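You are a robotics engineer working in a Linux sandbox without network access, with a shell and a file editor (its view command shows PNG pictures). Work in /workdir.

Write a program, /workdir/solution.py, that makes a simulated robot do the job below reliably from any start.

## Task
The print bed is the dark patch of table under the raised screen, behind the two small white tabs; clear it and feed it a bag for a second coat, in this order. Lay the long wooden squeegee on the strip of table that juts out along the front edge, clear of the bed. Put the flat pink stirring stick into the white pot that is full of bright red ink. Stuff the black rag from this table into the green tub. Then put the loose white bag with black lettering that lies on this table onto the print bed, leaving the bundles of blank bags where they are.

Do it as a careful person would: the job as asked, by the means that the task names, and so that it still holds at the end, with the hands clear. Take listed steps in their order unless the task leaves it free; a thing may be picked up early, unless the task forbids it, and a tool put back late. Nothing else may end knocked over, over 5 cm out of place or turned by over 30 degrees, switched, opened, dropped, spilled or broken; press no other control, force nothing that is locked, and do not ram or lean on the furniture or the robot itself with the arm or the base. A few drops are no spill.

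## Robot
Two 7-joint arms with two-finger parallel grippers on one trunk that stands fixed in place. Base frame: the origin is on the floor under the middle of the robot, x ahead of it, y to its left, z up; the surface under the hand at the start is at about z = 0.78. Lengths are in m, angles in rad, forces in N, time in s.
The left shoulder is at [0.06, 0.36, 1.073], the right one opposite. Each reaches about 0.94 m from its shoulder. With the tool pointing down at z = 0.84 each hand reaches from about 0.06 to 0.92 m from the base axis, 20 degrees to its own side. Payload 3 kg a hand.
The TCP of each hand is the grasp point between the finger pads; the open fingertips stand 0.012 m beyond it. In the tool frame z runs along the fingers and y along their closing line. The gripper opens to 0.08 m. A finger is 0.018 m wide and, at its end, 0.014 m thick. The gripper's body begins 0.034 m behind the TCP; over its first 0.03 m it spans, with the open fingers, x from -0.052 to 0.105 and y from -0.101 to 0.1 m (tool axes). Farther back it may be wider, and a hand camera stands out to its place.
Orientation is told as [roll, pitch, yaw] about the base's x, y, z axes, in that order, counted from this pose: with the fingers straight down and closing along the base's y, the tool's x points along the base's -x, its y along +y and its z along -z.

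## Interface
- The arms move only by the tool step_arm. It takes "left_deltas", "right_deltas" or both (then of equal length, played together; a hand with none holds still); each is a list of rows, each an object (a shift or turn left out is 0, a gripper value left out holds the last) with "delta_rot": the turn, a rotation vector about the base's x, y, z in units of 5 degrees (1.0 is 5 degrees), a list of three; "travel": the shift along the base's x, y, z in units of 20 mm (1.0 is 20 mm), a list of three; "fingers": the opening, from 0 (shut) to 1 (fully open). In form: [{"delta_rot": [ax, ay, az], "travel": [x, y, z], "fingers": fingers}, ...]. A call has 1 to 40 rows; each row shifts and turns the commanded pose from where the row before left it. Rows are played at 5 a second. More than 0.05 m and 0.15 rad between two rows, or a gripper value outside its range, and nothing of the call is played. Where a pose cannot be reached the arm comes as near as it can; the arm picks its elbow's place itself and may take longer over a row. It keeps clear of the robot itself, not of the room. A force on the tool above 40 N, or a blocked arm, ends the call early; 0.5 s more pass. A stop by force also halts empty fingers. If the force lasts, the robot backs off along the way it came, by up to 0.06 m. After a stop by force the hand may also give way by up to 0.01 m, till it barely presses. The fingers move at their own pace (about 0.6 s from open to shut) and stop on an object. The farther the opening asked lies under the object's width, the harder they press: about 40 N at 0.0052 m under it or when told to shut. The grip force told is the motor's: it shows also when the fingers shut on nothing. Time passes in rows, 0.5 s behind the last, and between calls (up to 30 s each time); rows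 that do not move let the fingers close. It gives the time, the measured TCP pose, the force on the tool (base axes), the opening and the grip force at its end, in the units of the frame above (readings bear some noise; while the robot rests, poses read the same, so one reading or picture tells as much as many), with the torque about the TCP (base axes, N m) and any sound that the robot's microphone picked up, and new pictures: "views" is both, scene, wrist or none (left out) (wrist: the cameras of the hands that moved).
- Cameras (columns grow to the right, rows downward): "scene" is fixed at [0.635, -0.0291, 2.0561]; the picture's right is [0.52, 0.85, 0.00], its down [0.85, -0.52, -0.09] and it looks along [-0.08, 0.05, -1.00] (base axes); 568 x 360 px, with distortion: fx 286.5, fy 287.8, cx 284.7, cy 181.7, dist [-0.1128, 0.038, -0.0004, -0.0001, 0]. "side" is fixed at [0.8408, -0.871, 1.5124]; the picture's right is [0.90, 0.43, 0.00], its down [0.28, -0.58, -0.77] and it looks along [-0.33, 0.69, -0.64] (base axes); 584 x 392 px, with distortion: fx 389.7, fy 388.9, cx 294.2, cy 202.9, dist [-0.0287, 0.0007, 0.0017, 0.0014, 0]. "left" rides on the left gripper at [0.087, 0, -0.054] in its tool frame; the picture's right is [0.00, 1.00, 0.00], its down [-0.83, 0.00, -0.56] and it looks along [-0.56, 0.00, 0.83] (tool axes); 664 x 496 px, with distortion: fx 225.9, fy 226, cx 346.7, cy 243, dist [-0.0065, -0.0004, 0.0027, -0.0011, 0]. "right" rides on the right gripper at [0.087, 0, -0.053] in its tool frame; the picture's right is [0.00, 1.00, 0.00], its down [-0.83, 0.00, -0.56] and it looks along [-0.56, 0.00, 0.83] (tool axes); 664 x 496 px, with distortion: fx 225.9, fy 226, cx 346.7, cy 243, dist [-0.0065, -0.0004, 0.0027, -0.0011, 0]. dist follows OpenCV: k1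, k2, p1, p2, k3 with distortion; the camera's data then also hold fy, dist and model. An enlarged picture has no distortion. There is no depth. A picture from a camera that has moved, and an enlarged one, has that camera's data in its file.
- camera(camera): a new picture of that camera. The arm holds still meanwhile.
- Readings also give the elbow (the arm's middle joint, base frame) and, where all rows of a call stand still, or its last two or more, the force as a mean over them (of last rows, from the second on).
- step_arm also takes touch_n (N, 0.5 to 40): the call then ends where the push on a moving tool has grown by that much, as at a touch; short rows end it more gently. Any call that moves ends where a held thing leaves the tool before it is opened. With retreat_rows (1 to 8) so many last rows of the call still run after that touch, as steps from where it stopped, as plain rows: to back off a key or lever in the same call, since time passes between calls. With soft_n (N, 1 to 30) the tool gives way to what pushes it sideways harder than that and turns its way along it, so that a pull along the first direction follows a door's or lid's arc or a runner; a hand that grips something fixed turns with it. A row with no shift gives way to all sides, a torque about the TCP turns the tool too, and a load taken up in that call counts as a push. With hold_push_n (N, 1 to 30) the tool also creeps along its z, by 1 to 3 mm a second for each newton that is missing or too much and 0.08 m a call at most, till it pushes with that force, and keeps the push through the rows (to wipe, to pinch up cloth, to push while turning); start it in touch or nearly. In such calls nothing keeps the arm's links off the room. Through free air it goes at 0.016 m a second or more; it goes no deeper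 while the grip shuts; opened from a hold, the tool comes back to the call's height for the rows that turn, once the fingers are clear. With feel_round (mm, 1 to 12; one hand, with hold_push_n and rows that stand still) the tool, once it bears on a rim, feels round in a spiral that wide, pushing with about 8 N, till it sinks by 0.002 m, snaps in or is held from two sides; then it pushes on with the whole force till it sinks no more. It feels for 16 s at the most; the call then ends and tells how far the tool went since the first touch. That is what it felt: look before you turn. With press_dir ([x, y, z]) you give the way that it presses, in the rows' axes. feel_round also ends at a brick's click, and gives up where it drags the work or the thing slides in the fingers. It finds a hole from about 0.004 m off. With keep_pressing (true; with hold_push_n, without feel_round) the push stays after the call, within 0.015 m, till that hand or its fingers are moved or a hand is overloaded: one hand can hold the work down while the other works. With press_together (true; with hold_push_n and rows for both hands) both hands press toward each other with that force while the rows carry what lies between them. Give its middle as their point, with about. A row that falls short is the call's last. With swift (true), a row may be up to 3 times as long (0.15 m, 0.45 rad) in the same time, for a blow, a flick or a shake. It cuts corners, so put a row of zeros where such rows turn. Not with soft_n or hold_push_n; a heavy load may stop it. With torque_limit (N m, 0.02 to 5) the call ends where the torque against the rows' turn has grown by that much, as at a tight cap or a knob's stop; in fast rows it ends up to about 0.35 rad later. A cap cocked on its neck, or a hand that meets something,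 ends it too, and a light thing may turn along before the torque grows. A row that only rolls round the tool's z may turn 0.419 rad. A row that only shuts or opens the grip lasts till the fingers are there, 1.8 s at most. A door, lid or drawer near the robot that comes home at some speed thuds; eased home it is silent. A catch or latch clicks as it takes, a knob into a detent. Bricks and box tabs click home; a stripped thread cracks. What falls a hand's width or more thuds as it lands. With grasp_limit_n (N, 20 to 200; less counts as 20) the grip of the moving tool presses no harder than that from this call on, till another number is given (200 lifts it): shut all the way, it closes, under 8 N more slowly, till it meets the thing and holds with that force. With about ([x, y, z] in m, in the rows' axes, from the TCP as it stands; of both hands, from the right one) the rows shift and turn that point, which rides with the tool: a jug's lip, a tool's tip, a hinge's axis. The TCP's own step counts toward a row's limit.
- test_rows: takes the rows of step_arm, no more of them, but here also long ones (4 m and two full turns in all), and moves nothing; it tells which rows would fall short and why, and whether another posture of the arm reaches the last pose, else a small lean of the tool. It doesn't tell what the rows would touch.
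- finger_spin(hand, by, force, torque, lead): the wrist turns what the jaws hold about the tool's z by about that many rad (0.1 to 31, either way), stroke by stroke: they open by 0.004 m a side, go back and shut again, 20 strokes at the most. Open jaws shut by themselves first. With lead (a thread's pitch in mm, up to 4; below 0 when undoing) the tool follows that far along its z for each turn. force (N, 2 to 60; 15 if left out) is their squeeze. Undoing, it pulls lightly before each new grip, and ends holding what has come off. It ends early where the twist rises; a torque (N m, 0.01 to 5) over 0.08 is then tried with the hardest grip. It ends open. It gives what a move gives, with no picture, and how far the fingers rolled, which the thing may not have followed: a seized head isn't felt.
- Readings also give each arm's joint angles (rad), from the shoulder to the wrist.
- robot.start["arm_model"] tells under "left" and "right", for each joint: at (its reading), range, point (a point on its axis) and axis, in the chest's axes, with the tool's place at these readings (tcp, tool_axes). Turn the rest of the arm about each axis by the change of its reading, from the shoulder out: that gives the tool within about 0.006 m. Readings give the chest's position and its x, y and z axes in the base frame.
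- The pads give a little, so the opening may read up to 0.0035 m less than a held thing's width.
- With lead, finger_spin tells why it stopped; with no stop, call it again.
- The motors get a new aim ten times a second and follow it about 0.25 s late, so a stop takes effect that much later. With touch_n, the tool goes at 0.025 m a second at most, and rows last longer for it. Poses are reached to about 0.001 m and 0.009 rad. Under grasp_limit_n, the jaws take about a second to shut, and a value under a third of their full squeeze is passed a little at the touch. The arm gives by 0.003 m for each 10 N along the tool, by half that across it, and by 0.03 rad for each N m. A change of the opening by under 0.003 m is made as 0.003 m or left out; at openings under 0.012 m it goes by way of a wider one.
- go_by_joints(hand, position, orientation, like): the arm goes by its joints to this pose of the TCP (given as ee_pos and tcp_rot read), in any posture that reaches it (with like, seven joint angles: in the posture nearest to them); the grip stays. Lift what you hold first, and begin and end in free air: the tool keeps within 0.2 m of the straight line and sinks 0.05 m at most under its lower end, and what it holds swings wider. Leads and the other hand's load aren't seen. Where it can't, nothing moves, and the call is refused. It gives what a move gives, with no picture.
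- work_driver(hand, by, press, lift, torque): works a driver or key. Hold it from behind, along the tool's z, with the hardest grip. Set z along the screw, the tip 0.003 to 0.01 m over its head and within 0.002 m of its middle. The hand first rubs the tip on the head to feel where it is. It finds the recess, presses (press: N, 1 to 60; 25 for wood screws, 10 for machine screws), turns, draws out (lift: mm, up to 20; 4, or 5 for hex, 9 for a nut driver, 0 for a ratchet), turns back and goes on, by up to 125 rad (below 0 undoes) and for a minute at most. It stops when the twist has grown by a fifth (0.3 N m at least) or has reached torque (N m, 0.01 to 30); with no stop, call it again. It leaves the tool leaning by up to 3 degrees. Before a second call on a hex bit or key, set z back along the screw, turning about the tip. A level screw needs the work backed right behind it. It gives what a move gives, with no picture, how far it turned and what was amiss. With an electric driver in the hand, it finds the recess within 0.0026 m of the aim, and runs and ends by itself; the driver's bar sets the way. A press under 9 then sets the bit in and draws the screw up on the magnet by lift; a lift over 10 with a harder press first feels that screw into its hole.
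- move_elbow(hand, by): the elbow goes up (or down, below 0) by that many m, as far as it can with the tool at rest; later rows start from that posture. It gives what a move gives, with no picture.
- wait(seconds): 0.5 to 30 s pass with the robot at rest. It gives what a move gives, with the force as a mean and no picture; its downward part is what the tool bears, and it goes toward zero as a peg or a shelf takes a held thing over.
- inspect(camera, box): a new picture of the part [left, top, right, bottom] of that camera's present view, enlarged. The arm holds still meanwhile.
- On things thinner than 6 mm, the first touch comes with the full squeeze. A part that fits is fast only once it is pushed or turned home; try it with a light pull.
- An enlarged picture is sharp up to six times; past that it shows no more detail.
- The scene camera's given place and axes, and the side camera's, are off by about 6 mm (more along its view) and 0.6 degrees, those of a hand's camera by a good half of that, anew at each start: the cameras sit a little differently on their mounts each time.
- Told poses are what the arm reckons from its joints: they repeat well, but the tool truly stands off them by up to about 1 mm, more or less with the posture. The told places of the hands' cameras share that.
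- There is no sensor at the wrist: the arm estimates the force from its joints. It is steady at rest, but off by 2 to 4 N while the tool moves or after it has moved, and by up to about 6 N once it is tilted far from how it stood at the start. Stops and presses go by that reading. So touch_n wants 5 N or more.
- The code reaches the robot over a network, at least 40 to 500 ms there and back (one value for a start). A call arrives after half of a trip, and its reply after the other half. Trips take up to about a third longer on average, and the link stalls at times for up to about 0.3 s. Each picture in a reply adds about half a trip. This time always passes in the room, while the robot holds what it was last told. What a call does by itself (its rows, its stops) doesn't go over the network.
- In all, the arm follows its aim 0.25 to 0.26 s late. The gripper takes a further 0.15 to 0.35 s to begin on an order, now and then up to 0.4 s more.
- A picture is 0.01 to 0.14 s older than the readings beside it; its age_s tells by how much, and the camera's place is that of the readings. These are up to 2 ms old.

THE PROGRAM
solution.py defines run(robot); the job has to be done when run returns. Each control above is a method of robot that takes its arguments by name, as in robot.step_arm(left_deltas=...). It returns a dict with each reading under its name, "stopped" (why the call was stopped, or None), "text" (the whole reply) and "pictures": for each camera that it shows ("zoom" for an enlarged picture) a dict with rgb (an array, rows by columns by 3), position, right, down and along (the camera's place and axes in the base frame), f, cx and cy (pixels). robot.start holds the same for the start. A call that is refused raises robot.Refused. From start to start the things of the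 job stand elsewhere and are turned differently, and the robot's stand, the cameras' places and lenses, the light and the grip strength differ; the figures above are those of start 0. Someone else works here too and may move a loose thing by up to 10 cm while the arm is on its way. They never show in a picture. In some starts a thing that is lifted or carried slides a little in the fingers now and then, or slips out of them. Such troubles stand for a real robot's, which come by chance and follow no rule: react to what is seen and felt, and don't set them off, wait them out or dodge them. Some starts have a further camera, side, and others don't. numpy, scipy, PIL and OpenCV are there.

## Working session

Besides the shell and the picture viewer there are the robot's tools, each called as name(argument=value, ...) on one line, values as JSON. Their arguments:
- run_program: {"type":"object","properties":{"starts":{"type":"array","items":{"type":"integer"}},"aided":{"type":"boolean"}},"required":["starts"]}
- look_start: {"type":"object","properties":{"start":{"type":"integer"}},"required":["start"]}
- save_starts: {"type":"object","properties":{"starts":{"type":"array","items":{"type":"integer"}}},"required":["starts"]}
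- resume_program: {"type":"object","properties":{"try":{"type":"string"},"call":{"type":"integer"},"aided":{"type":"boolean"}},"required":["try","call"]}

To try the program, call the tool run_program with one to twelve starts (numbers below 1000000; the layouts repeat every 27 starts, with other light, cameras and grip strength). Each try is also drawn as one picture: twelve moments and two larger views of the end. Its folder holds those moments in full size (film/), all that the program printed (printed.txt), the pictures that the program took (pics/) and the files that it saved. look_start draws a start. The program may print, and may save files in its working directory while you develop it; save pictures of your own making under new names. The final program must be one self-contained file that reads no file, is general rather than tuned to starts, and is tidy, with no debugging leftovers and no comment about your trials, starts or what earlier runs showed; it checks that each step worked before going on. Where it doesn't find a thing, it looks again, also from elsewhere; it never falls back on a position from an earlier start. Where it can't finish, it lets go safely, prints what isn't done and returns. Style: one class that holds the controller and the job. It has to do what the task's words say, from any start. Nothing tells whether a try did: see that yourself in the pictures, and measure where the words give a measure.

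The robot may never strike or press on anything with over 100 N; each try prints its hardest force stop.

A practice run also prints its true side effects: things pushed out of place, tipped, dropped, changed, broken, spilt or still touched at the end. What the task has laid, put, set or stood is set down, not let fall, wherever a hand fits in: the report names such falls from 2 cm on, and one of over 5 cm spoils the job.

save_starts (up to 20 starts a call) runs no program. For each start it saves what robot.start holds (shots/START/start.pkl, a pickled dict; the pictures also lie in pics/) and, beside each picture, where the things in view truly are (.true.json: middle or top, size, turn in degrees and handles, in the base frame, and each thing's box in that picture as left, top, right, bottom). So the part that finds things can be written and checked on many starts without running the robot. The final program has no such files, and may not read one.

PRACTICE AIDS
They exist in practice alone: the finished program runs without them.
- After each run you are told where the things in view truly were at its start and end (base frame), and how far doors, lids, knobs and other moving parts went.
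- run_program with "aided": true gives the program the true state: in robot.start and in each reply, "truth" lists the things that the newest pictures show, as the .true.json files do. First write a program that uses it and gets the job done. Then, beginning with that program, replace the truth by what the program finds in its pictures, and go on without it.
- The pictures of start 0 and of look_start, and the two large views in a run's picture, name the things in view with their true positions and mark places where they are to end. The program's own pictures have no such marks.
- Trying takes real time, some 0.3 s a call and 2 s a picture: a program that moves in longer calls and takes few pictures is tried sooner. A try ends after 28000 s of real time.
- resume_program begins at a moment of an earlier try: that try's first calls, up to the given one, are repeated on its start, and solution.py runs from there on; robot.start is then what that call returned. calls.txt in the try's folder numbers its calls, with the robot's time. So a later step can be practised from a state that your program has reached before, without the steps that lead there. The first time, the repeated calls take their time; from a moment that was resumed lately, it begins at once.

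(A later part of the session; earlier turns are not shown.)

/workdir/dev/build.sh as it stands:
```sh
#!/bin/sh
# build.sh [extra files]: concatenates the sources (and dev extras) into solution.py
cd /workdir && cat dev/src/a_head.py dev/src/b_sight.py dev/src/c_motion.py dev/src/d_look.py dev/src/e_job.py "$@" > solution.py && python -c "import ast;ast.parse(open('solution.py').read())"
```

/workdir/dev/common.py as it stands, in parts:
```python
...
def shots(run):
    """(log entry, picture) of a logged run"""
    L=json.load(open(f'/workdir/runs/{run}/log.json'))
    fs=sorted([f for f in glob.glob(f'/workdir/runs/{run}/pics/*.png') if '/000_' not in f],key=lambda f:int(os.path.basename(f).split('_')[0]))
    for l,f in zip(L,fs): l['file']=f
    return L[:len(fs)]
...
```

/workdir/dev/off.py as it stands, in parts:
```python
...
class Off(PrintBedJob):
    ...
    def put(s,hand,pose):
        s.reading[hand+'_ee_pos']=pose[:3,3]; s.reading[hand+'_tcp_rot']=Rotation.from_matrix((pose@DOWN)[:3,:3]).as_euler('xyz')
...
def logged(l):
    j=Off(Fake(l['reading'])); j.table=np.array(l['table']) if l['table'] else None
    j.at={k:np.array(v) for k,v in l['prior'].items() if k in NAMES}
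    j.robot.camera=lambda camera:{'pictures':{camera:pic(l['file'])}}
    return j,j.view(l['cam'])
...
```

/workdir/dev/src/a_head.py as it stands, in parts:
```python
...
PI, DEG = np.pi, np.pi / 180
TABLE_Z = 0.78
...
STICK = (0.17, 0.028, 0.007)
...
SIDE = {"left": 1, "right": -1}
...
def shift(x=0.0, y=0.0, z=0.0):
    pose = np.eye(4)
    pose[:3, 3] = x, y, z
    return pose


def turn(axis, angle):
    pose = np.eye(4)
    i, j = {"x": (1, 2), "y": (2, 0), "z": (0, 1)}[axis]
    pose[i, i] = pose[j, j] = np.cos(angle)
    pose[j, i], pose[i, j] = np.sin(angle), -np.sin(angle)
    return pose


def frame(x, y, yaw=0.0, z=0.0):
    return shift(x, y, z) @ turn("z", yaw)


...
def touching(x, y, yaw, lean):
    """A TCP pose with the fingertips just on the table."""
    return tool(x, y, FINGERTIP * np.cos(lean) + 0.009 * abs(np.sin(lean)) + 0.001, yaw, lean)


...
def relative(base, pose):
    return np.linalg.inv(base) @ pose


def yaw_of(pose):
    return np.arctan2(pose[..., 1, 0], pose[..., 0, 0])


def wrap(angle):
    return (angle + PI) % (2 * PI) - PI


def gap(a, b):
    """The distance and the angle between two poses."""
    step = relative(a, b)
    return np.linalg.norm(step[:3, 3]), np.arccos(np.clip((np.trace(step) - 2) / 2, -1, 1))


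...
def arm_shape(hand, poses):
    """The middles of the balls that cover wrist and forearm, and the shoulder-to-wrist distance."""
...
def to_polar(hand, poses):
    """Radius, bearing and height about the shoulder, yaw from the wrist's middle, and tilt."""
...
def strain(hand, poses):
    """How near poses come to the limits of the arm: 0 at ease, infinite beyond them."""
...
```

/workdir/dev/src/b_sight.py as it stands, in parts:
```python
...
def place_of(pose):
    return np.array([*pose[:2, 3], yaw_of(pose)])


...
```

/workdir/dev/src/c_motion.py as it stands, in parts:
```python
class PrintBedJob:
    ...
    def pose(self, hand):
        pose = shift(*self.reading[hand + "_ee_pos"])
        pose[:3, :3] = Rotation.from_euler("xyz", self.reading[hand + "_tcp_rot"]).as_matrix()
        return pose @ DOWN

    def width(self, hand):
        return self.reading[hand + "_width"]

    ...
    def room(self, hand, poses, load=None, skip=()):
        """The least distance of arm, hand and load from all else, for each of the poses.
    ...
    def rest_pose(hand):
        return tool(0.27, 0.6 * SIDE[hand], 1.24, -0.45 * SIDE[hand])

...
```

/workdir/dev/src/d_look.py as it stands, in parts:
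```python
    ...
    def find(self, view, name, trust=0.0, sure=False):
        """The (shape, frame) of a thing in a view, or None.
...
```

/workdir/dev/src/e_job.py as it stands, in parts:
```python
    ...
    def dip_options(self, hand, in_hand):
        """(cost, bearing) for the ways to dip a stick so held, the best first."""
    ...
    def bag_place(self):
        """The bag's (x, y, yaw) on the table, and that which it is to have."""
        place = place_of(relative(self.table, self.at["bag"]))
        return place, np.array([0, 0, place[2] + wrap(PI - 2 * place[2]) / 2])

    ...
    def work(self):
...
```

```bash
cd /workdir && sed -n 268,362p dev/src/e_job.py; cat dev/shim.py; cat dev/common.py; cat dev/off.py
```

```text
        for bearing, foot in grid(np.arange(0, 2 * PI, PI / 18), (-0.033, -0.015, 0)):
            slant = np.arctan2(POT[2], POT[0] - foot)
            stick = self.at["pot"] @ turn("z", bearing) @ shift(foot) @ turn("y", -slant)
            points = carried(stick, grid(np.linspace(0.085, 0.165, 12), spread(0.007, 3), 0.003))
            pink = np.multiply(*sample(view, "pink", points)).reshape(2, 6, 3).max(2).mean(1)
            best = max(best, (pink.min(), bearing))
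        self.dipped = best[0] > 0.5
        self.at["pot"] = self.at["pot"] @ turn("z", best[1])
        return self.dipped

    def pot_stick(self):
        self.seek("pot", "tub")
        if "stick" not in self.at:
            if self.stick_is_in_pot(self.look_over(self.nearer_hand("pot"), "pot")):
                return True
            self.seek("stick")
        hand, grasp, _ = self.approach("stick", self.plan_stick, 0.055, 0.05)
        self.move(hand, raised(grasp, 0.02))
        if self.feel(hand, raised(grasp, -0.008)) > 0.022:
            raise Setback("the fingers met something beside the stick")
        self.move(hand, raised(self.pose(hand), 0.0007))
        in_hand = self.take(hand, "stick", self.stick_points(), 0.012, 0.034)
        holds_wide_end = self.width(hand) > 0.023
        if holds_wide_end != (self.free_end(in_hand) < 0):
            in_hand = in_hand @ turn("z", PI)
        self.move(hand, raised(self.pose(hand), 0.06), step=0.02)
        self.check_hold(hand, "stick", 0.008)
        self.lower_into_pot(hand, in_hand)
        self.fingers(hand, *np.linspace(self.width(hand), 0.06, 4)[1:], 0.06)
        del self.holding[hand]
        self.move(hand, self.pose(hand) @ shift(z=-0.06), step=0.02)
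        view = self.view(hand)
        self.move(hand, drawn_in(hand, raised(self.pose(hand), 0.06)))
        return self.note(view, "pot") and self.stick_is_in_pot(view)

    # ------------------------------------------------------------------ the rag

    @staticmethod
    def rag_points():
        return grid(spread(0.06, 3), spread(0.06, 3), -0.055)

    def stuff_options(self, hand):
        """(cost, pose) with the fingers in the tub's mouth, as deep as the hand lets them."""
        x, y = self.at["tub"][:2, 3]
        choices = grid(np.arange(0, 2 * PI, PI / 12), np.arange(0, 41, 8) * DEG)
        poses = np.array([tool(x, y, TABLE_Z + TUB[2], yaw, lean) for yaw, lean in choices])
        body = carried(poses, HAND_POINTS)
        over_rim = np.hypot(body[..., 0] - x, body[..., 1] - y) < TUB[0] + 0.035
        depth = np.where(over_rim, body[..., 2], np.inf).min(1) - TABLE_Z - TUB[2] - 0.007
        poses[:, 2, 3] -= depth
        room = self.room(hand, poses, skip=["tub"])
        cost = 0.5 * np.maximum(strain(hand, poses), strain(hand, raised(poses, 0.12))) - 25 * depth
        cost += 0.05 * np.abs(to_polar(hand, poses)[:, 3])
        return [(cost[i], poses[i]) for i in np.argsort(cost)
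                if np.isfinite(cost[i]) and room[i] > 0.004]

    def plan_rag(self):
        """The rag is pinched up in its middle, best so that its long side is gathered."""
        holds = [(0.3 * abs(np.cos(yaw)) + 0.01 * abs(lean) + 10 * np.hypot(x, y),
                  tool(x, y, FINGERTIP + 0.004, yaw, lean * DEG))
                 for yaw, lean, (x, y) in product(np.arange(0, 2 * PI, PI / 4), (0, 15, 28),
                                                  grid(spread(0.025, 3), spread(0.02, 3)))]
        stuffing = {hand: self.stuff_options(hand) for hand in SIDE}
        options = [(cost + more, hand, grasp, raised(pose, 0.12))
                   for cost, hand, grasp in self.grasp_options("rag", holds)
                   for more, pose in stuffing[hand][:3]]
        return self.choose("rag", options, self.rag_points(), 0.12)

    def over_tub(self, hand):
        """Brings the hand above the tub as it now stands; gives the pose inside it."""
        for _ in range(6):
            for _, inside in self.stuff_options(hand)[:8]:
                if self.can_follow(hand, raised(inside, 0.12), inside):
                    break
            else:
                raise Setback("the hand cannot be brought to the tub")
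            tub = self.at["tub"]
            self.look_over(hand, "tub", raised(inside, 0.12))
            if gap(tub, self.at["tub"])[0] < 0.008:
                inside = shift(*(self.at["tub"] - tub)[:3, 3]) @ inside
                self.travel(hand, raised(inside, 0.095))
                return inside
        raise Setback("the tub is not seen in the same place twice")

    def rag_is_in_tub(self, hand):
        """Whether the rag lies in the tub with the rim clear; what lies on the rim is poked in."""
        for pokes_left in (2, 1, 0):
            view, tub = self.look_over(hand, "tub"), self.at["tub"]
            rings = [carried(tub, np.c_[circle(TUB[0] + out, 48), np.full(48, TUB[2])])
                     for out in (-0.007, -0.002, 0.003)]
            covered = np.min([np.multiply(*sample(view, "black", ring)) for ring in rings], 0)
            if (covered > 0.5).sum() < 3:
                hollow = carried(tub, grid(spread(0.03, 7), spread(0.03, 7), TUB[2] / 2))
                return np.multiply(*sample(view, "black", hollow)).mean() > 0.2
            if pokes_left:

import json, time
NAMES={'squeegee':'long squeegee','stick':'pink ink stirrer','rag':'black rag','pot':'red ink pot','tub':'green tub','bag':'freshly printed carrier bag'}
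class Shim(PrintBedJob):
    def __init__(s,robot):
        super().__init__(robot); s.log=[]; s.T={}; s.upd(); s.tt=time.time()
    def upd(s):
        for x in s.reading.get('truth',[]): s.T[x['name']]=x
    def call(s,control,**a):
        a={k:v for k,v in a.items() if v is not None}
        r=super().call(control,**a); s.upd()
        if r['stopped'] and 'as much as was asked' not in r['stopped']: print('   STOP',r['t'],r['stopped'][:110])
        if control=='test_rows' and 'fall short' in r['text']: print('   TEST',r['text'][:150])
        return r
    def snap(s,cam,what,box=None):
        r=s.call('camera',camera=cam) if box is None else s.call('inspect',camera=cam,box=box)
        s.log.append(dict(cam=cam,what=what,truth=r['truth'],all=dict(s.T),reading={k:v for k,v in s.reading.items() if k.startswith(('left_','right_'))},prior={k:v.tolist() for k,v in s.at.items()},table=None if s.table is None else s.table.tolist()))
        json.dump(s.log,open('log.json','w'))
        return list(r['pictures'].values())[0]
    def true(s,name):
        x=s.T[NAMES[name]]
        if name=='bag':
            C=np.array(x['own_corners']); m=(C[1]+C[2])/2; u=(C[0]+C[3])/2-m; yaw=np.arctan2(u[1],u[0])
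            s.at[name]=frame(m[0],m[1],yaw,TABLE_Z)@shift(BAG[0]/2)
        elif name=='rag': s.at[name]=frame(*x['centre'][:2],yaw_of(s.table),TABLE_Z)
        else:
            yaw=x['yaw']*DEG if name in('squeegee','stick') else 0
            if name=='squeegee':
                s.upright=x['tilt']<45
                if name in s.at and abs(wrap(yaw-yaw_of(s.at[name])))>PI/2: yaw+=PI
            s.at[name]=frame(*x['centre'][:2],yaw,TABLE_Z)
    def overview(s,what):
        s.park()
        p=s.snap('scene',what)
        P=carried(s.table,grid((-0.55,0.3),(-0.6,0.45),0))-p['position']
        uv=np.stack([p['cx']+p['f']*(P@p['right'])/(P@p['along']),p['cy']+p['f']*(P@p['down'])/(P@p['along'])],1)
        s.snap('scene',what,[int(max(uv[:,0].min(),0)),int(max(uv[:,1].min(),0)),int(min(uv[:,0].max(),568)),int(min(uv[:,1].max(),360))])
        s.snap('left',what); s.snap('right',what)
    def take_stock(s):
        s.park()
        b=s.T['print bed']; s.table=frame(*b['top'][:2],(b['yaw']+90)*DEG,TABLE_Z)
        s.overview('stock')
        for n in NAMES: s.true(n)
        s.survey('survey')
        return True
    def survey(s,what,y=-0.05):
        goal=s.table@tool(-0.2,y,0.5,0,12*DEG)
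        hand=min(SIDE,key=lambda h:arm_shape(h,goal)[1]+(0.12 if h=='left' else 0))
        s.make_way_for(hand); s.travel(hand,drawn_in(hand,goal),opening=0.08); s.snap(hand,what)
    def feed_bag(s):
        s.overview('cleared'); s.survey('survey cleared')
        return super().feed_bag()
    def seek(s,name):
        s.overview('seek '+name); s.true(name)
    def look_at(s,hand,name):
        old=s.at.get(name)
        s.snap(hand,name); s.true(name)
        d=gap(old,s.at[name]) if old is not None else (0,0)
        if d[0]>0.003 or d[1]>0.03: print('  look',s.reading['t'],hand,name,'moved %.3f %.0f'%(d[0],d[1]/DEG))
    def look_past_stick(s,hand,in_hand):
        s.look_at(hand,'pot')
        print('   stick in hand off',np.round((s.pose(hand)@in_hand@shift(z=.0035))[:3,3]-s.T[NAMES['stick']]['centre'],3),s.T[NAMES['stick']]['tilt'])
        return in_hand
    def stick_stands_in_pot(s,hand=None):
        if hand is None: s.overview('stick in pot')
        else: s.snap(hand,'stick in pot')
        x=s.T[NAMES['stick']]; s.true('pot'); ok=x['tilt']>30 and np.linalg.norm(np.array(x['centre'][:2])-s.at['pot'][:2,3])<0.05
        if ok:
            d=np.array(x['centre'][:2])-s.at['pot'][:2,3]
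            s.at['stick in pot']=frame(*s.at['pot'][:2,3],np.arctan2(d[1],d[0]),TABLE_Z)@shift(0.04)
        return ok
    def rag_lies_in_tub(s,hand):
        s.move(hand,drawn_in(hand,raised(s.pose(hand),0.12)),opening=0.08)
        s.snap(hand,'rag in tub'); x=s.T[NAMES['rag']]; print('   rag',x['centre'],x['top_z'])
        return x['top_z']<0.89 and np.linalg.norm(np.array(x['centre'][:2])-s.at['tub'][:2,3])<0.05
    def approach(s,name,plan,opening,hover):
        def p():
            t=time.time(); c=plan()
            if c: print('  plan',name,c[0],np.round(to_polar(c[0],c[1])[[0,3]],2),'->',np.round(to_polar(c[0],c[2] if c[2].ndim==2 else c[2][-1])[[0,3]],2),'%.1fs'%(time.time()-t))
            return c
        return super().approach(name,p,opening,hover)
    def take(s,hand,name,*a):
        if name in('stick','rag'): pass
        r=super().take(hand,name,*a); print('  took',name,s.width(hand),np.round(s.pose(hand)[2,3],4)); return r
    def over_tub(s,hand):
        s.snap(hand,'rag held'); return super().over_tub(hand)
def run(robot):
    j=Shim(robot); j.work(); j.overview('end'); print('real %.0fs'%(time.time()-j.tt))
import pickle, json, numpy as np, cv2
def load(s):
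    d=pickle.load(open(f'/workdir/shots/{s}/start.pkl','rb'))
    t=json.load(open(f'/workdir/shots/{s}/pics/000_scene.true.json'))['things']
    T={x['name']:x for x in t}
    for c in ['left','right','side']:
        try:
            for x in json.load(open(f'/workdir/shots/{s}/pics/000_{c}.true.json'))['things']:
                T.setdefault(x['name'],x)
        except FileNotFoundError: pass
    return d,T
def proj(p,P):
    P=np.asarray(P,float)-np.asarray(p['position'])
    x=P@np.asarray(p['right']);y=P@np.asarray(p['down']);z=P@np.asarray(p['along'])
    z=np.where(z>1e-3,z,np.nan)
    x=x/z;y=y/z
    k=p.get('dist')
    if k is not None:
        r2=x*x+y*y
        r=1+k[0]*r2+k[1]*r2*r2+k[4]*r2**3
        x,y=x*r+2*k[2]*x*y+k[3]*(r2+2*x*x), y*r+k[2]*(r2+2*y*y)+2*k[3]*x*y
    return np.stack([p['cx']+p['f']*x,p['cy']+p.get('fy',p['f'])*y],-1)
def ortho(p,z=0.78,x0=0.0,x1=1.3,y0=-1.3,y1=1.1,res=0.002):
    # image: up = +x, left = +y
    xs=np.arange(x1,x0,-res);ys=np.arange(y1,y0,-res)
    X,Y=np.meshgrid(xs,ys,indexing='ij')
    uv=proj(p,np.stack([X,Y,np.full_like(X,z)],-1)).astype(np.float32)
    uv=np.nan_to_num(uv,nan=-1)
    return cv2.remap(np.ascontiguousarray(p['rgb']),uv[...,0],uv[...,1],cv2.INTER_CUBIC)
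def save(n,im): cv2.imwrite(n,np.ascontiguousarray(im[...,::-1]))
def tframe(T):
    b=T['print bed']; a=np.radians(b['yaw']+90)
    R=np.array([[np.cos(a),-np.sin(a)],[np.sin(a),np.cos(a)]])
    return np.array(b['top'][:2]),R
def ortho_t(p,o,R,z=0.78,x0=-0.7,x1=0.5,y0=-1.25,y1=1.1,res=0.0015,interp=cv2.INTER_CUBIC):
    xs=np.arange(x1,x0,-res);ys=np.arange(y1,y0,-res)
    X,Y=np.meshgrid(xs,ys,indexing='ij')
    P=np.stack([X,Y],-1)@R.T+o
    uv=proj(p,np.concatenate([P,np.full(X.shape+(1,),z)],-1)).astype(np.float32)
    uv=np.nan_to_num(uv,nan=-1)
    h,w=p['rgb'].shape[:2]
    ok=(uv[...,0]>=0)&(uv[...,0]<w-1)&(uv[...,1]>=0)&(uv[...,1]<h-1)
    return cv2.remap(np.ascontiguousarray(p['rgb']),uv[...,0],uv[...,1],interp),ok
def ray(p,u,v):
    pts=np.array([[[u,v]]],float)
    K=np.array([[p['f'],0,p['cx']],[0,p.get('fy',p['f']),p['cy']],[0,0,1]])
    x,y=cv2.undistortPoints(pts,K,np.asarray(p.get('dist',np.zeros(5)),float))[0,0]
    return np.asarray(p['along'])+x*np.asarray(p['right'])+y*np.asarray(p['down'])
def tri(obs):
    A=np.zeros((3,3));b=np.zeros(3)
    for p,u,v in obs:
        r=ray(p,u,v);r/=np.linalg.norm(r);M=np.eye(3)-np.outer(r,r);A+=M;b+=M@p['position']
    return np.linalg.solve(A,b)
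def pk(run,n): return pickle.load(open(f'/workdir/runs/{run}/p_{n}.pkl','rb'))[0]
def pic(path):
    p=json.load(open(path.replace('.png','.json')))
    p={k:(np.array(v) if isinstance(v,list) else v) for k,v in p.items()}
    p['rgb']=cv2.imread(path)[...,::-1].copy(); return p
import glob, os
def shots(run):
    """(log entry, picture) of a logged run"""
    L=json.load(open(f'/workdir/runs/{run}/log.json'))
    fs=sorted([f for f in glob.glob(f'/workdir/runs/{run}/pics/*.png') if '/000_' not in f],key=lambda f:int(os.path.basename(f).split('_')[0]))
    for l,f in zip(L,fs): l['file']=f
    return L[:len(fs)]
def logged_runs(): return sorted(os.path.basename(os.path.dirname(f)) for f in glob.glob('/workdir/runs/*/log.json'))
import sys,time,json,os; sys.path.insert(0,'/workdir/dev')
from common import *
for f in ('a_head','b_sight','c_motion','d_look','e_job'): exec(compile(open(f'/workdir/dev/src/{f}.py').read(),f,'exec')) if f in('a_head','b_sight') else None
exec(compile(''.join(open(f'/workdir/dev/src/{f}.py').read() for f in ('c_motion','d_look','e_job')),'cls','exec'))
NAMES={'squeegee':'long squeegee','stick':'pink ink stirrer','rag':'black rag','pot':'red ink pot','tub':'green tub','bag':'freshly printed carrier bag'}
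def true_frame(x,name,tab):
    if name=='bag':
        C=np.array(x['own_corners']); m=(C[1]+C[2])/2; u=(C[0]+C[3])/2-m; c=C.mean(0)
        return frame(c[0],c[1],np.arctan2(u[1],u[0]),TABLE_Z)
    if name=='rag': return frame(*x['centre'][:2],yaw_of(tab),TABLE_Z)
    return frame(*x['centre'][:2],x['yaw']*DEG if name in('squeegee','stick') else 0,TABLE_Z)
class Fake:
    class Refused(Exception): pass
    def __init__(s,start): s.start=start
    def test_rows(s,**a): return {'text':'ok'}
class Off(PrintBedJob):
    """teleporting robot for planner tests"""
    def put(s,hand,pose):
        s.reading[hand+'_ee_pos']=pose[:3,3]; s.reading[hand+'_tcp_rot']=Rotation.from_matrix((pose@DOWN)[:3,:3]).as_euler('xyz')
    def play(s,hand,stops,*a,**k): s.put(hand,stops[-1]); return True
def layout(n):
    d,T=load(n); o,R=tframe(T); j=Off(Fake(d)); j.table=frame(*o,np.arctan2(R[1,0],R[0,0]),TABLE_Z)
    for k,v in NAMES.items(): j.at[k]=true_frame(T[v],k,j.table)
    j.upright=T[NAMES['squeegee']]['tilt']<45
    for h in SIDE: j.put(h,j.rest_pose(h))
    return j
def logged(l):
    j=Off(Fake(l['reading'])); j.table=np.array(l['table']) if l['table'] else None
    j.at={k:np.array(v) for k,v in l['prior'].items() if k in NAMES}
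    j.robot.camera=lambda camera:{'pictures':{camera:pic(l['file'])}}
    return j,j.view(l['cam'])
def truth(l,name):
    T=dict(l['all']); T.update({x['name']:x for x in l['truth']}); x=T[NAMES[name]]
    return true_frame(x,name,np.array(l['table'])),x
```

```bash
cd /workdir && cat > dev/wrap.py <<'EOF'


import json, time, sys, traceback
NAMES={'squeegee':'long squeegee','stick':'pink ink stirrer','rag':'black rag','pot':'red ink pot','tub':'green tub','bag':'freshly printed carrier bag'}
def _r(x,n=3): return np.round(x,n).tolist()
class Wrap(PrintBedJob):
    def __init__(s,robot):
        super().__init__(robot); s.log=[]; s.T={}; s.now={}; s.upd(); s.tt=time.time(); s.n=0; s.cpu=0; s.mark=time.process_time(); s.worst=0
    def upd(s):
        for x in s.reading.get('truth',[]) or []: s.T[x['name']]=x
    def say(s,*a): print('  [%d %.0fs]'%(s.n,s.reading['t']),*a)
    def call(s,control,**a):
        dt=time.process_time()-s.mark; s.cpu+=dt
        if dt>4: s.say('thought %.1fs before'%dt,control)
        try: r=super().call(control,**a)
        finally: s.n+=1; s.mark=time.process_time()
        s.upd()
        if r.get('stopped') and 'as much as was asked' not in r['stopped']: s.say('STOP',r['stopped'][:160])
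        if control=='test_rows' and 'fall short' in r['text']: s.say('TEST',r['text'][:150])
        if control=='step_arm':
            for key in ('sound','thud','click','heard'):
                i=r['text'].find(key)
                if i>=0: s.say('SOUND',r['text'][max(0,i-20):i+100].replace('\n',' | ')); break
        if control=='camera':
            s.now={x['name']:x for x in r.get('truth',[]) or []}
            who=[f.name for f in traceback.extract_stack() if f.filename==traceback.extract_stack()[-1].filename][3:-1]
            s.log.append(dict(cam=a['camera'],what='/'.join(who),n=s.n,truth=r.get('truth',[]),all=dict(s.T),upright=bool(s.upright),holding={k:v.tolist() for k,v in s.holding.items()},reading={k:v for k,v in s.reading.items() if k.startswith(('left_','right_'))},prior={k:v.tolist() for k,v in s.at.items()},table=None if s.table is None else s.table.tolist()))
            json.dump(s.log,open('log.json','w'),default=lambda o:o.tolist())
            s.mark=time.process_time()
        return r
    def true(s,name):
        x=s.T.get(NAMES[name])
        if x is None: return None
        if name=='bag':
            C=np.array(x['own_corners']); m=(C[1]+C[2])/2; u=(C[0]+C[3])/2-m; c=C.mean(0)
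            return frame(c[0],c[1],np.arctan2(u[1],u[0]),TABLE_Z)
        return frame(*x['centre'][:2],x['yaw']*DEG if name in('squeegee','stick') else 0,TABLE_Z)
    def note(s,view,name,trust=0.0,tolerance=0.0):
        old=s.at.get(name); ok=super().note(view,name,trust,tolerance); new=s.at.get(name)
        if tolerance and new is old: return ok
        txt=''
        if ok:
            if old is not None: txt+=' moved %.3f %.0f'%(gap(old,new)[0],gap(old,new)[1]/DEG)
            t=s.true(name)
            if t is not None:
                a=wrap(yaw_of(new)-yaw_of(t))/DEG
                txt+=' err %s'%_r((new-t)[:2,3])+(' %.1f'%a if name in('squeegee','stick','bag') else '')
            if name=='bag': txt+=' at %s'%_r(s.bag_place()[0]*(1,1,1/DEG))
            if name=='squeegee': txt+=' up' if s.upright else ' lying'
        s.say('note#%d'%len(s.log),s.log[-1]['cam'],name,'' if ok else 'NOT SEEN',txt)
        return ok
    def move(s,hand,*stops,**k):
        try: super().move(hand,*stops,**k)
        except Setback:
            d=gap(s.pose(hand),stops[-1]); s.say('MOVE FAILED',hand,'%.3f %.3f'%d,'goal',_r(to_polar(hand,stops[-1])),'span',_r(arm_shape(hand,stops[-1])[1]),'q',s.reading[hand+'_joint angles'],s.reading['text'][:400].replace('\n',' | ')); raise
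        d=gap(s.pose(hand),stops[-1])
        if d[0]>0.005 or d[1]>0.04: s.say('move off',hand,'%.3f %.3f'%d,'span',_r(arm_shape(hand,stops[-1])[1]))
    def feel(s,hand,goal,force=6.0):
        r=super().feel(hand,goal,force); s.say('feel short %.4f z %.4f'%(r,s.pose(hand)[2,3]),'F',s.reading[hand+'_force']); return r
    def approach(s,name,plan,opening,hover):
        def p():
            t=time.process_time(); c=plan()
            if c:
                e=c[2] if name!='bag' else c[2][1][-1]
                txt=''
                if name=='bag': txt='spot %s open %.2f len %.2f lean %.0f'%(_r(relative(s.at['bag'],c[1])[:2,3]),c[2][0],gap(c[1],e)[0],np.arccos(-c[1][2,2])/DEG)
                s.say('plan',name,c[0],_r(to_polar(c[0],c[1])[[0,3]],2),'->',_r(to_polar(c[0],e)[[0,3]],2),txt,'%.1fs'%(time.process_time()-t))
            return c
        return super().approach(name,p,opening,hover)
    def take(s,hand,name,*a):
        try: return super().take(hand,name,*a)
        finally: s.say('take',name,s.width(hand),_r(s.pose(hand)[2,3],4))
    def stick_in_hand(s,view,hand,in_hand):
        r=super().stick_in_hand(view,hand,in_hand); x=s.T.get(NAMES['stick'])
        s.say('stick in hand changed %.3f %.2f'%gap(r,in_hand),'' if x is None else 'err %s (was %s) tilt %s vs %.0f'%(_r((s.pose(hand)@r@shift(z=.0035))[:3,3]-x['centre']),_r((s.pose(hand)@in_hand@shift(z=.0035))[:3,3]-x['centre']),x['tilt'],np.arccos(abs((s.pose(hand)@r)[2,2]))/DEG))
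        return r
    def stick_is_in_pot(s,view):
        r=super().stick_is_in_pot(view); s.say('stick in pot?',r); return r
    def rag_is_in_tub(s,hand):
        r=super().rag_is_in_tub(hand); x=s.T.get(NAMES['rag']); s.say('rag in tub?',r,x and (x['centre'],x['top_z'])); return r
    def take_stock(s):
        r=super().take_stock(); b=s.T.get('print bed')
        s.say('table',_r(place_of(s.table)*(1,1,1/DEG)),b and (b['top'][:2],b['yaw']+90),'corr',_r(place_of(s.scene_correction)))
        return r
def run(robot):
    j=Wrap(robot)
    try: j.work()
    finally: print('real %.0fs, cpu %.0fs, calls %d, pictures %d, t %.0f'%(time.time()-j.tt,j.cpu,j.n,len(j.log),j.reading['t']))
EOF
dev/build.sh dev/wrap.py && echo ok
```

```text
ok
```

run_program(starts=[3], aided=true)

```text
start 3: the program ran to its end; ended at 105 s after 61 calls; force stops 0; side effects: none; picture: runs/015_start3/film.png
truly, at the start (base frame, m): long squeegee middle [0.548, -0.029, 0.821], turned 92.0 degrees; table front strip top [0.325, -0.545, 0.78], turned -90.0 degrees; pink ink stirrer middle [0.789, -0.145, 0.783], turned 32.0 degrees; red ink pot middle [0.311, -0.124, 0.828], turned -179.0 degrees; black rag middle [0.709, -0.282, 0.789], its own corners [[0.64, -0.334, 0.78], [0.773, -0.339, 0.78], [0.78, -0.218, 0.78], [0.628, -0.218, 0.784]], 72% lying open; green tub middle [0.386, -0.498, 0.835], turned -36.0 degrees; freshly printed carrier bag middle [0.713, 0.463, 0.812], its own corners [[0.742, 0.805, 0.819], [0.391, 0.38, 0.78], [0.681, 0.13, 0.78], [1.033, 0.545, 0.782]], 100% lying open; print bed top [0.742, -0.093, 0.78], turned -90.0 degrees; lid middle [0.727, -0.516, 1.008], turned 4.0 degrees; large thinner bottle middle [0.727, -0.516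, 0.896], turned 4.0 degrees
truly, at the end (base frame, m): long squeegee middle [0.334, -0.8, 0.79], turned 89.0 degrees; table front strip top [0.325, -0.545, 0.78], turned -90.0 degrees; pink ink stirrer middle [0.789, -0.145, 0.783], turned 32.0 degrees; red ink pot middle [0.311, -0.124, 0.828], turned -179.0 degrees; black rag middle [0.709, -0.282, 0.789], its own corners [[0.64, -0.334, 0.78], [0.773, -0.339, 0.78], [0.78, -0.218, 0.78], [0.628, -0.218, 0.784]], 72% lying open; green tub middle [0.386, -0.498, 0.835], turned -36.0 degrees; freshly printed carrier bag middle [0.713, 0.463, 0.812], its own corners [[0.742, 0.805, 0.819], [0.391, 0.38, 0.78], [0.681, 0.13, 0.78], [1.033, 0.545, 0.782]], 100% lying open; print bed top [0.742, -0.093, 0.78], turned -90.0 degrees
-0.009]
  [7 13s] note#4 right tub   err [0.002, -0.004]
  [7 13s] note#4 right squeegee   err [0.001, -0.007] -0.2 up
  [7 13s] note#4 right stick   err [-0.002, -0.008] 0.2
  [7 13s] note#4 right rag   err [-0.008, -0.007]
  [7 13s] note#4 right bag   err [-0.001, -0.016] -0.8 at [-0.033, 0.553, 49.229]
  [7 13s] table [0.744, -0.104, 0.012] ([0.742, -0.093], 0.0) corr [0.005, -0.005, -0.004]
Done: finding the things
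  [7 13s] thought 6.6s before test_rows
  [8 13s] plan squeegee right [0.59, 0.23] -> [0.5, 1.82]  2.5s
  [11 22s] note#5 right squeegee   moved 0.003 0 err [0.003, -0.004] -0.5 up
  [13 26s] note#6 right squeegee   moved 0.007 0 err [0.004, 0.003] -0.2 up
  [15 28s] note#7 right squeegee   moved 0.004 0 err [0.004, 0.006] -0.5 up
  [17 32s] feel short 0.0019 z 0.8446 F [0.2, 0.1, -1.0]
  [18 34s] take squeegee 0.0241 0.8449
  [24 51s] feel short 0.0163 z 0.8354 F [1.0, -0.5, -2.7]
  [30 59s] note#9 right squeegee   moved 0.010 2 err [0.005, 0.001] 0.0 lying
Done: laying the squeegee on the front strip
putting the stick into the red ink: no arm can get at the stick where it lies
  [34 65s] note#10 right pot   moved 0.004 0 err [0.001, -0.011]
  [34 65s] stick in pot? False
  [36 67s] note#11 right stick   err [-0.004, -0.007] 0.2
putting the stick into the red ink: no arm can get at the stick where it lies
  [40 74s] note#12 right pot   moved 0.001 0 err [0.0, -0.01]
  [40 74s] stick in pot? False
  [42 75s] note#13 right stick   err [-0.004, -0.007] 0.4
putting the stick into the red ink: no arm can get at the stick where it lies
  [46 82s] note#14 right pot   moved 0.001 0 err [0.0, -0.011]
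  [46 82s] stick in pot? False
  [48 84s] note#15 right stick   err [-0.004, -0.008] 0.6
putting the stick into the red ink: no arm can get at the stick where it lies
  [52 91s] note#16 right pot   moved 0.001 0 err [0.0, -0.009]
  [52 91s] stick in pot? False
  [54 93s] note#17 right stick   err [-0.004, -0.007] 0.4
putting the stick into the red ink: no arm can get at the stick where it lies
  [58 100s] note#18 right pot   moved 0.000 0 err [0.001, -0.009]
  [58 100s] stick in pot? False
  [60 102s] note#19 right stick   err [-0.004, -0.007] 0.5
putting the stick into the red ink: no arm can get at the stick where it lies
Not done: putting the stick into the red ink
Not done: stuffing the rag into the green tub
Not done: putting the bag onto the print bed
Not done: checking that all has stayed in place
real 134s, cpu 13s, calls 61, pictures 19, t 105
```

```bash
cd /workdir && cat > dev/p2.py <<'EOF'
from off import *
L=shots('015_start3'); l=L[-1]
j,v=logged(l); j.upright=False
j.note(v,'stick')
for h in SIDE: j.put(h,j.rest_pose(h))
print({k:np.round(place_of(p),3) for k,p in j.at.items()})
slants = [(PI, lean) for lean in (0, 10, 20, 25, 30, 35)] + [(0, lean) for lean in (0, -8, -16)]
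for end,(yaw,lean) in product((0,PI),slants):
    g=j.at['stick']@turn("z", end) @ touching(0.017 - STICK[0] / 2, 0, yaw, lean * DEG)
    for hand in SIDE:
        print(round(end),round(yaw),lean,hand,np.round(arm_shape(hand,g)[1],3),np.round(to_polar(hand,g)[[0,3]],2),np.round(strain(hand,g),2),np.round(j.room(hand,g[None],skip=['stick']),3),[np.round(o,2).tolist() for o in j.dip_options(hand,relative(g,j.at['stick']))[:3]])
EOF
cd dev && python p2.py
```

```text
{'pot': array([ 0.312, -0.133, -0.873]), 'tub': array([ 0.388, -0.502,  0.   ]), 'rag': array([ 0.701, -0.289,  3.047]), 'bag': array([0.711, 0.449, 0.859]), 'squeegee': array([ 0.339, -0.799,  1.554]), 'stick': array([ 0.785, -0.152,  0.567])}
0 3 0 left 0.78 [ 0.86 -1.1 ] inf [-0.006] []
0 3 0 right 0.606 [0.69 2.67] 0.32 [-0.006] []
0 3 10 left 0.77 [ 0.86 -1.1 ] inf [-0.004] [[0.2, 5.76], [0.22, 6.02], [0.25, 5.5]]
0 3 10 right 0.575 [0.69 2.67] 0.32 [-0.004] [[0.17, 0.52], [0.18, 0.26], [0.19, 0.79]]
0 3 20 left 0.762 [ 0.86 -1.1 ] inf [-0.003] [[0.08, 5.5], [0.09, 5.76], [0.09, 5.24]]
0 3 20 right 0.55 [0.69 2.67] 0.32 [-0.003] [[0.06, 0.52], [0.07, 0.26], [0.08, 0.79]]
0 3 25 left 0.76 [ 0.86 -1.1 ] inf [-0.002] [[0.04, 5.5], [0.05, 5.76], [0.05, 5.24]]
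0 3 25 right 0.54 [0.69 2.67] 0.32 [-0.002] [[0.02, 0.52], [0.03, 0.26], [0.04, 0.79]]
0 3 30 left 0.758 [ 0.86 -1.1 ] inf [-0.001] [[0.04, 5.5], [0.05, 5.76], [0.05, 5.24]]
0 3 30 right 0.532 [0.69 2.67] 0.32 [-0.001] [[0.02, 0.52], [0.03, 0.26], [0.04, 0.79]]
0 3 35 left 0.756 [ 0.86 -1.1 ] inf [-0.001] [[0.04, 5.5], [0.05, 5.76], [0.05, 5.24]]
0 3 35 right 0.526 [0.69 2.67] 0.32 [-0.001] [[0.02, 0.52], [0.03, 0.26], [0.04, 0.79]]
0 0 0 left 0.78 [0.86 2.04] inf [-0.006] [[0.11, 6.02], [0.15, 0.0], [0.19, 5.76]]
0 0 0 right 0.606 [ 0.69 -0.47] 0.0 [-0.006] [[0.06, 0.52], [0.07, 0.26], [0.07, 0.79]]
0 0 -8 left 0.772 [0.86 2.04] inf [-0.005] [[0.05, 5.76], [0.07, 6.02], [0.11, 0.0]]
0 0 -8 right 0.581 [ 0.69 -0.47] 0.0 [-0.005] [[0.02, 0.52], [0.03, 0.26], [0.03, 0.79]]
0 0 -16 left 0.765 [0.86 2.04] inf [-0.004] [[0.04, 5.5], [0.05, 5.76], [0.05, 5.24]]
0 0 -16 right 0.56 [ 0.69 -0.47] 0.0 [-0.004] [[0.02, 0.52], [0.03, 0.26], [0.03, 0.79]]
3 3 0 left 0.831 [0.92 1.9 ] inf [0.04] []
3 3 0 right 0.735 [ 0.82 -0.52] inf [0.04] []
3 3 10 left 0.847 [0.92 1.9 ] inf [0.039] [[0.2, 5.76], [0.22, 6.02], [0.25, 5.5]]
3 3 10 right 0.77 [ 0.82 -0.52] inf [0.039] [[0.17, 0.52], [0.18, 0.26], [0.19, 0.79]]
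3 3 20 left 0.865 [0.92 1.9 ] inf [0.036] [[0.08, 5.5], [0.09, 5.76], [0.09, 5.24]]
3 3 20 right 0.807 [ 0.82 -0.52] inf [0.036] [[0.06, 0.52], [0.07, 0.26], [0.08, 0.79]]
3 3 25 left 0.875 [0.92 1.9 ] inf [0.035] [[0.04, 5.5], [0.05, 5.76], [0.05, 5.24]]
3 3 25 right 0.826 [ 0.82 -0.52] inf [0.035] [[0.02, 0.52], [0.03, 0.26], [0.04, 0.79]]
3 3 30 left 0.884 [0.92 1.9 ] inf [0.029] [[0.04, 5.5], [0.05, 5.76], [0.05, 5.24]]
3 3 30 right 0.845 [ 0.82 -0.52] inf [0.029] [[0.02, 0.52], [0.03, 0.26], [0.04, 0.79]]
3 3 35 left 0.894 [0.92 1.9 ] inf [0.016] [[0.04, 5.5], [0.05, 5.76], [0.05, 5.24]]
3 3 35 right 0.864 [ 0.82 -0.52] inf [0.016] [[0.02, 0.52], [0.03, 0.26], [0.04, 0.79]]
3 0 0 left 0.831 [ 0.92 -1.24] inf [0.04] [[0.11, 6.02], [0.15, 0.0], [0.19, 5.76]]
3 0 0 right 0.735 [0.82 2.62] inf [0.04] [[0.06, 0.52], [0.07, 0.26], [0.07, 0.79]]
3 0 -8 left 0.844 [ 0.92 -1.24] inf [0.033] [[0.05, 5.76], [0.07, 6.02], [0.11, 0.0]]
3 0 -8 right 0.763 [0.82 2.62] inf [0.033] [[0.02, 0.52], [0.03, 0.26], [0.03, 0.79]]
3 0 -16 left 0.858 [ 0.92 -1.24] inf [0.019] [[0.04, 5.5], [0.05, 5.76], [0.05, 5.24]]
3 0 -16 right 0.792 [0.82 2.62] inf [0.019] [[0.02, 0.52], [0.03, 0.26], [0.03, 0.79]]
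```

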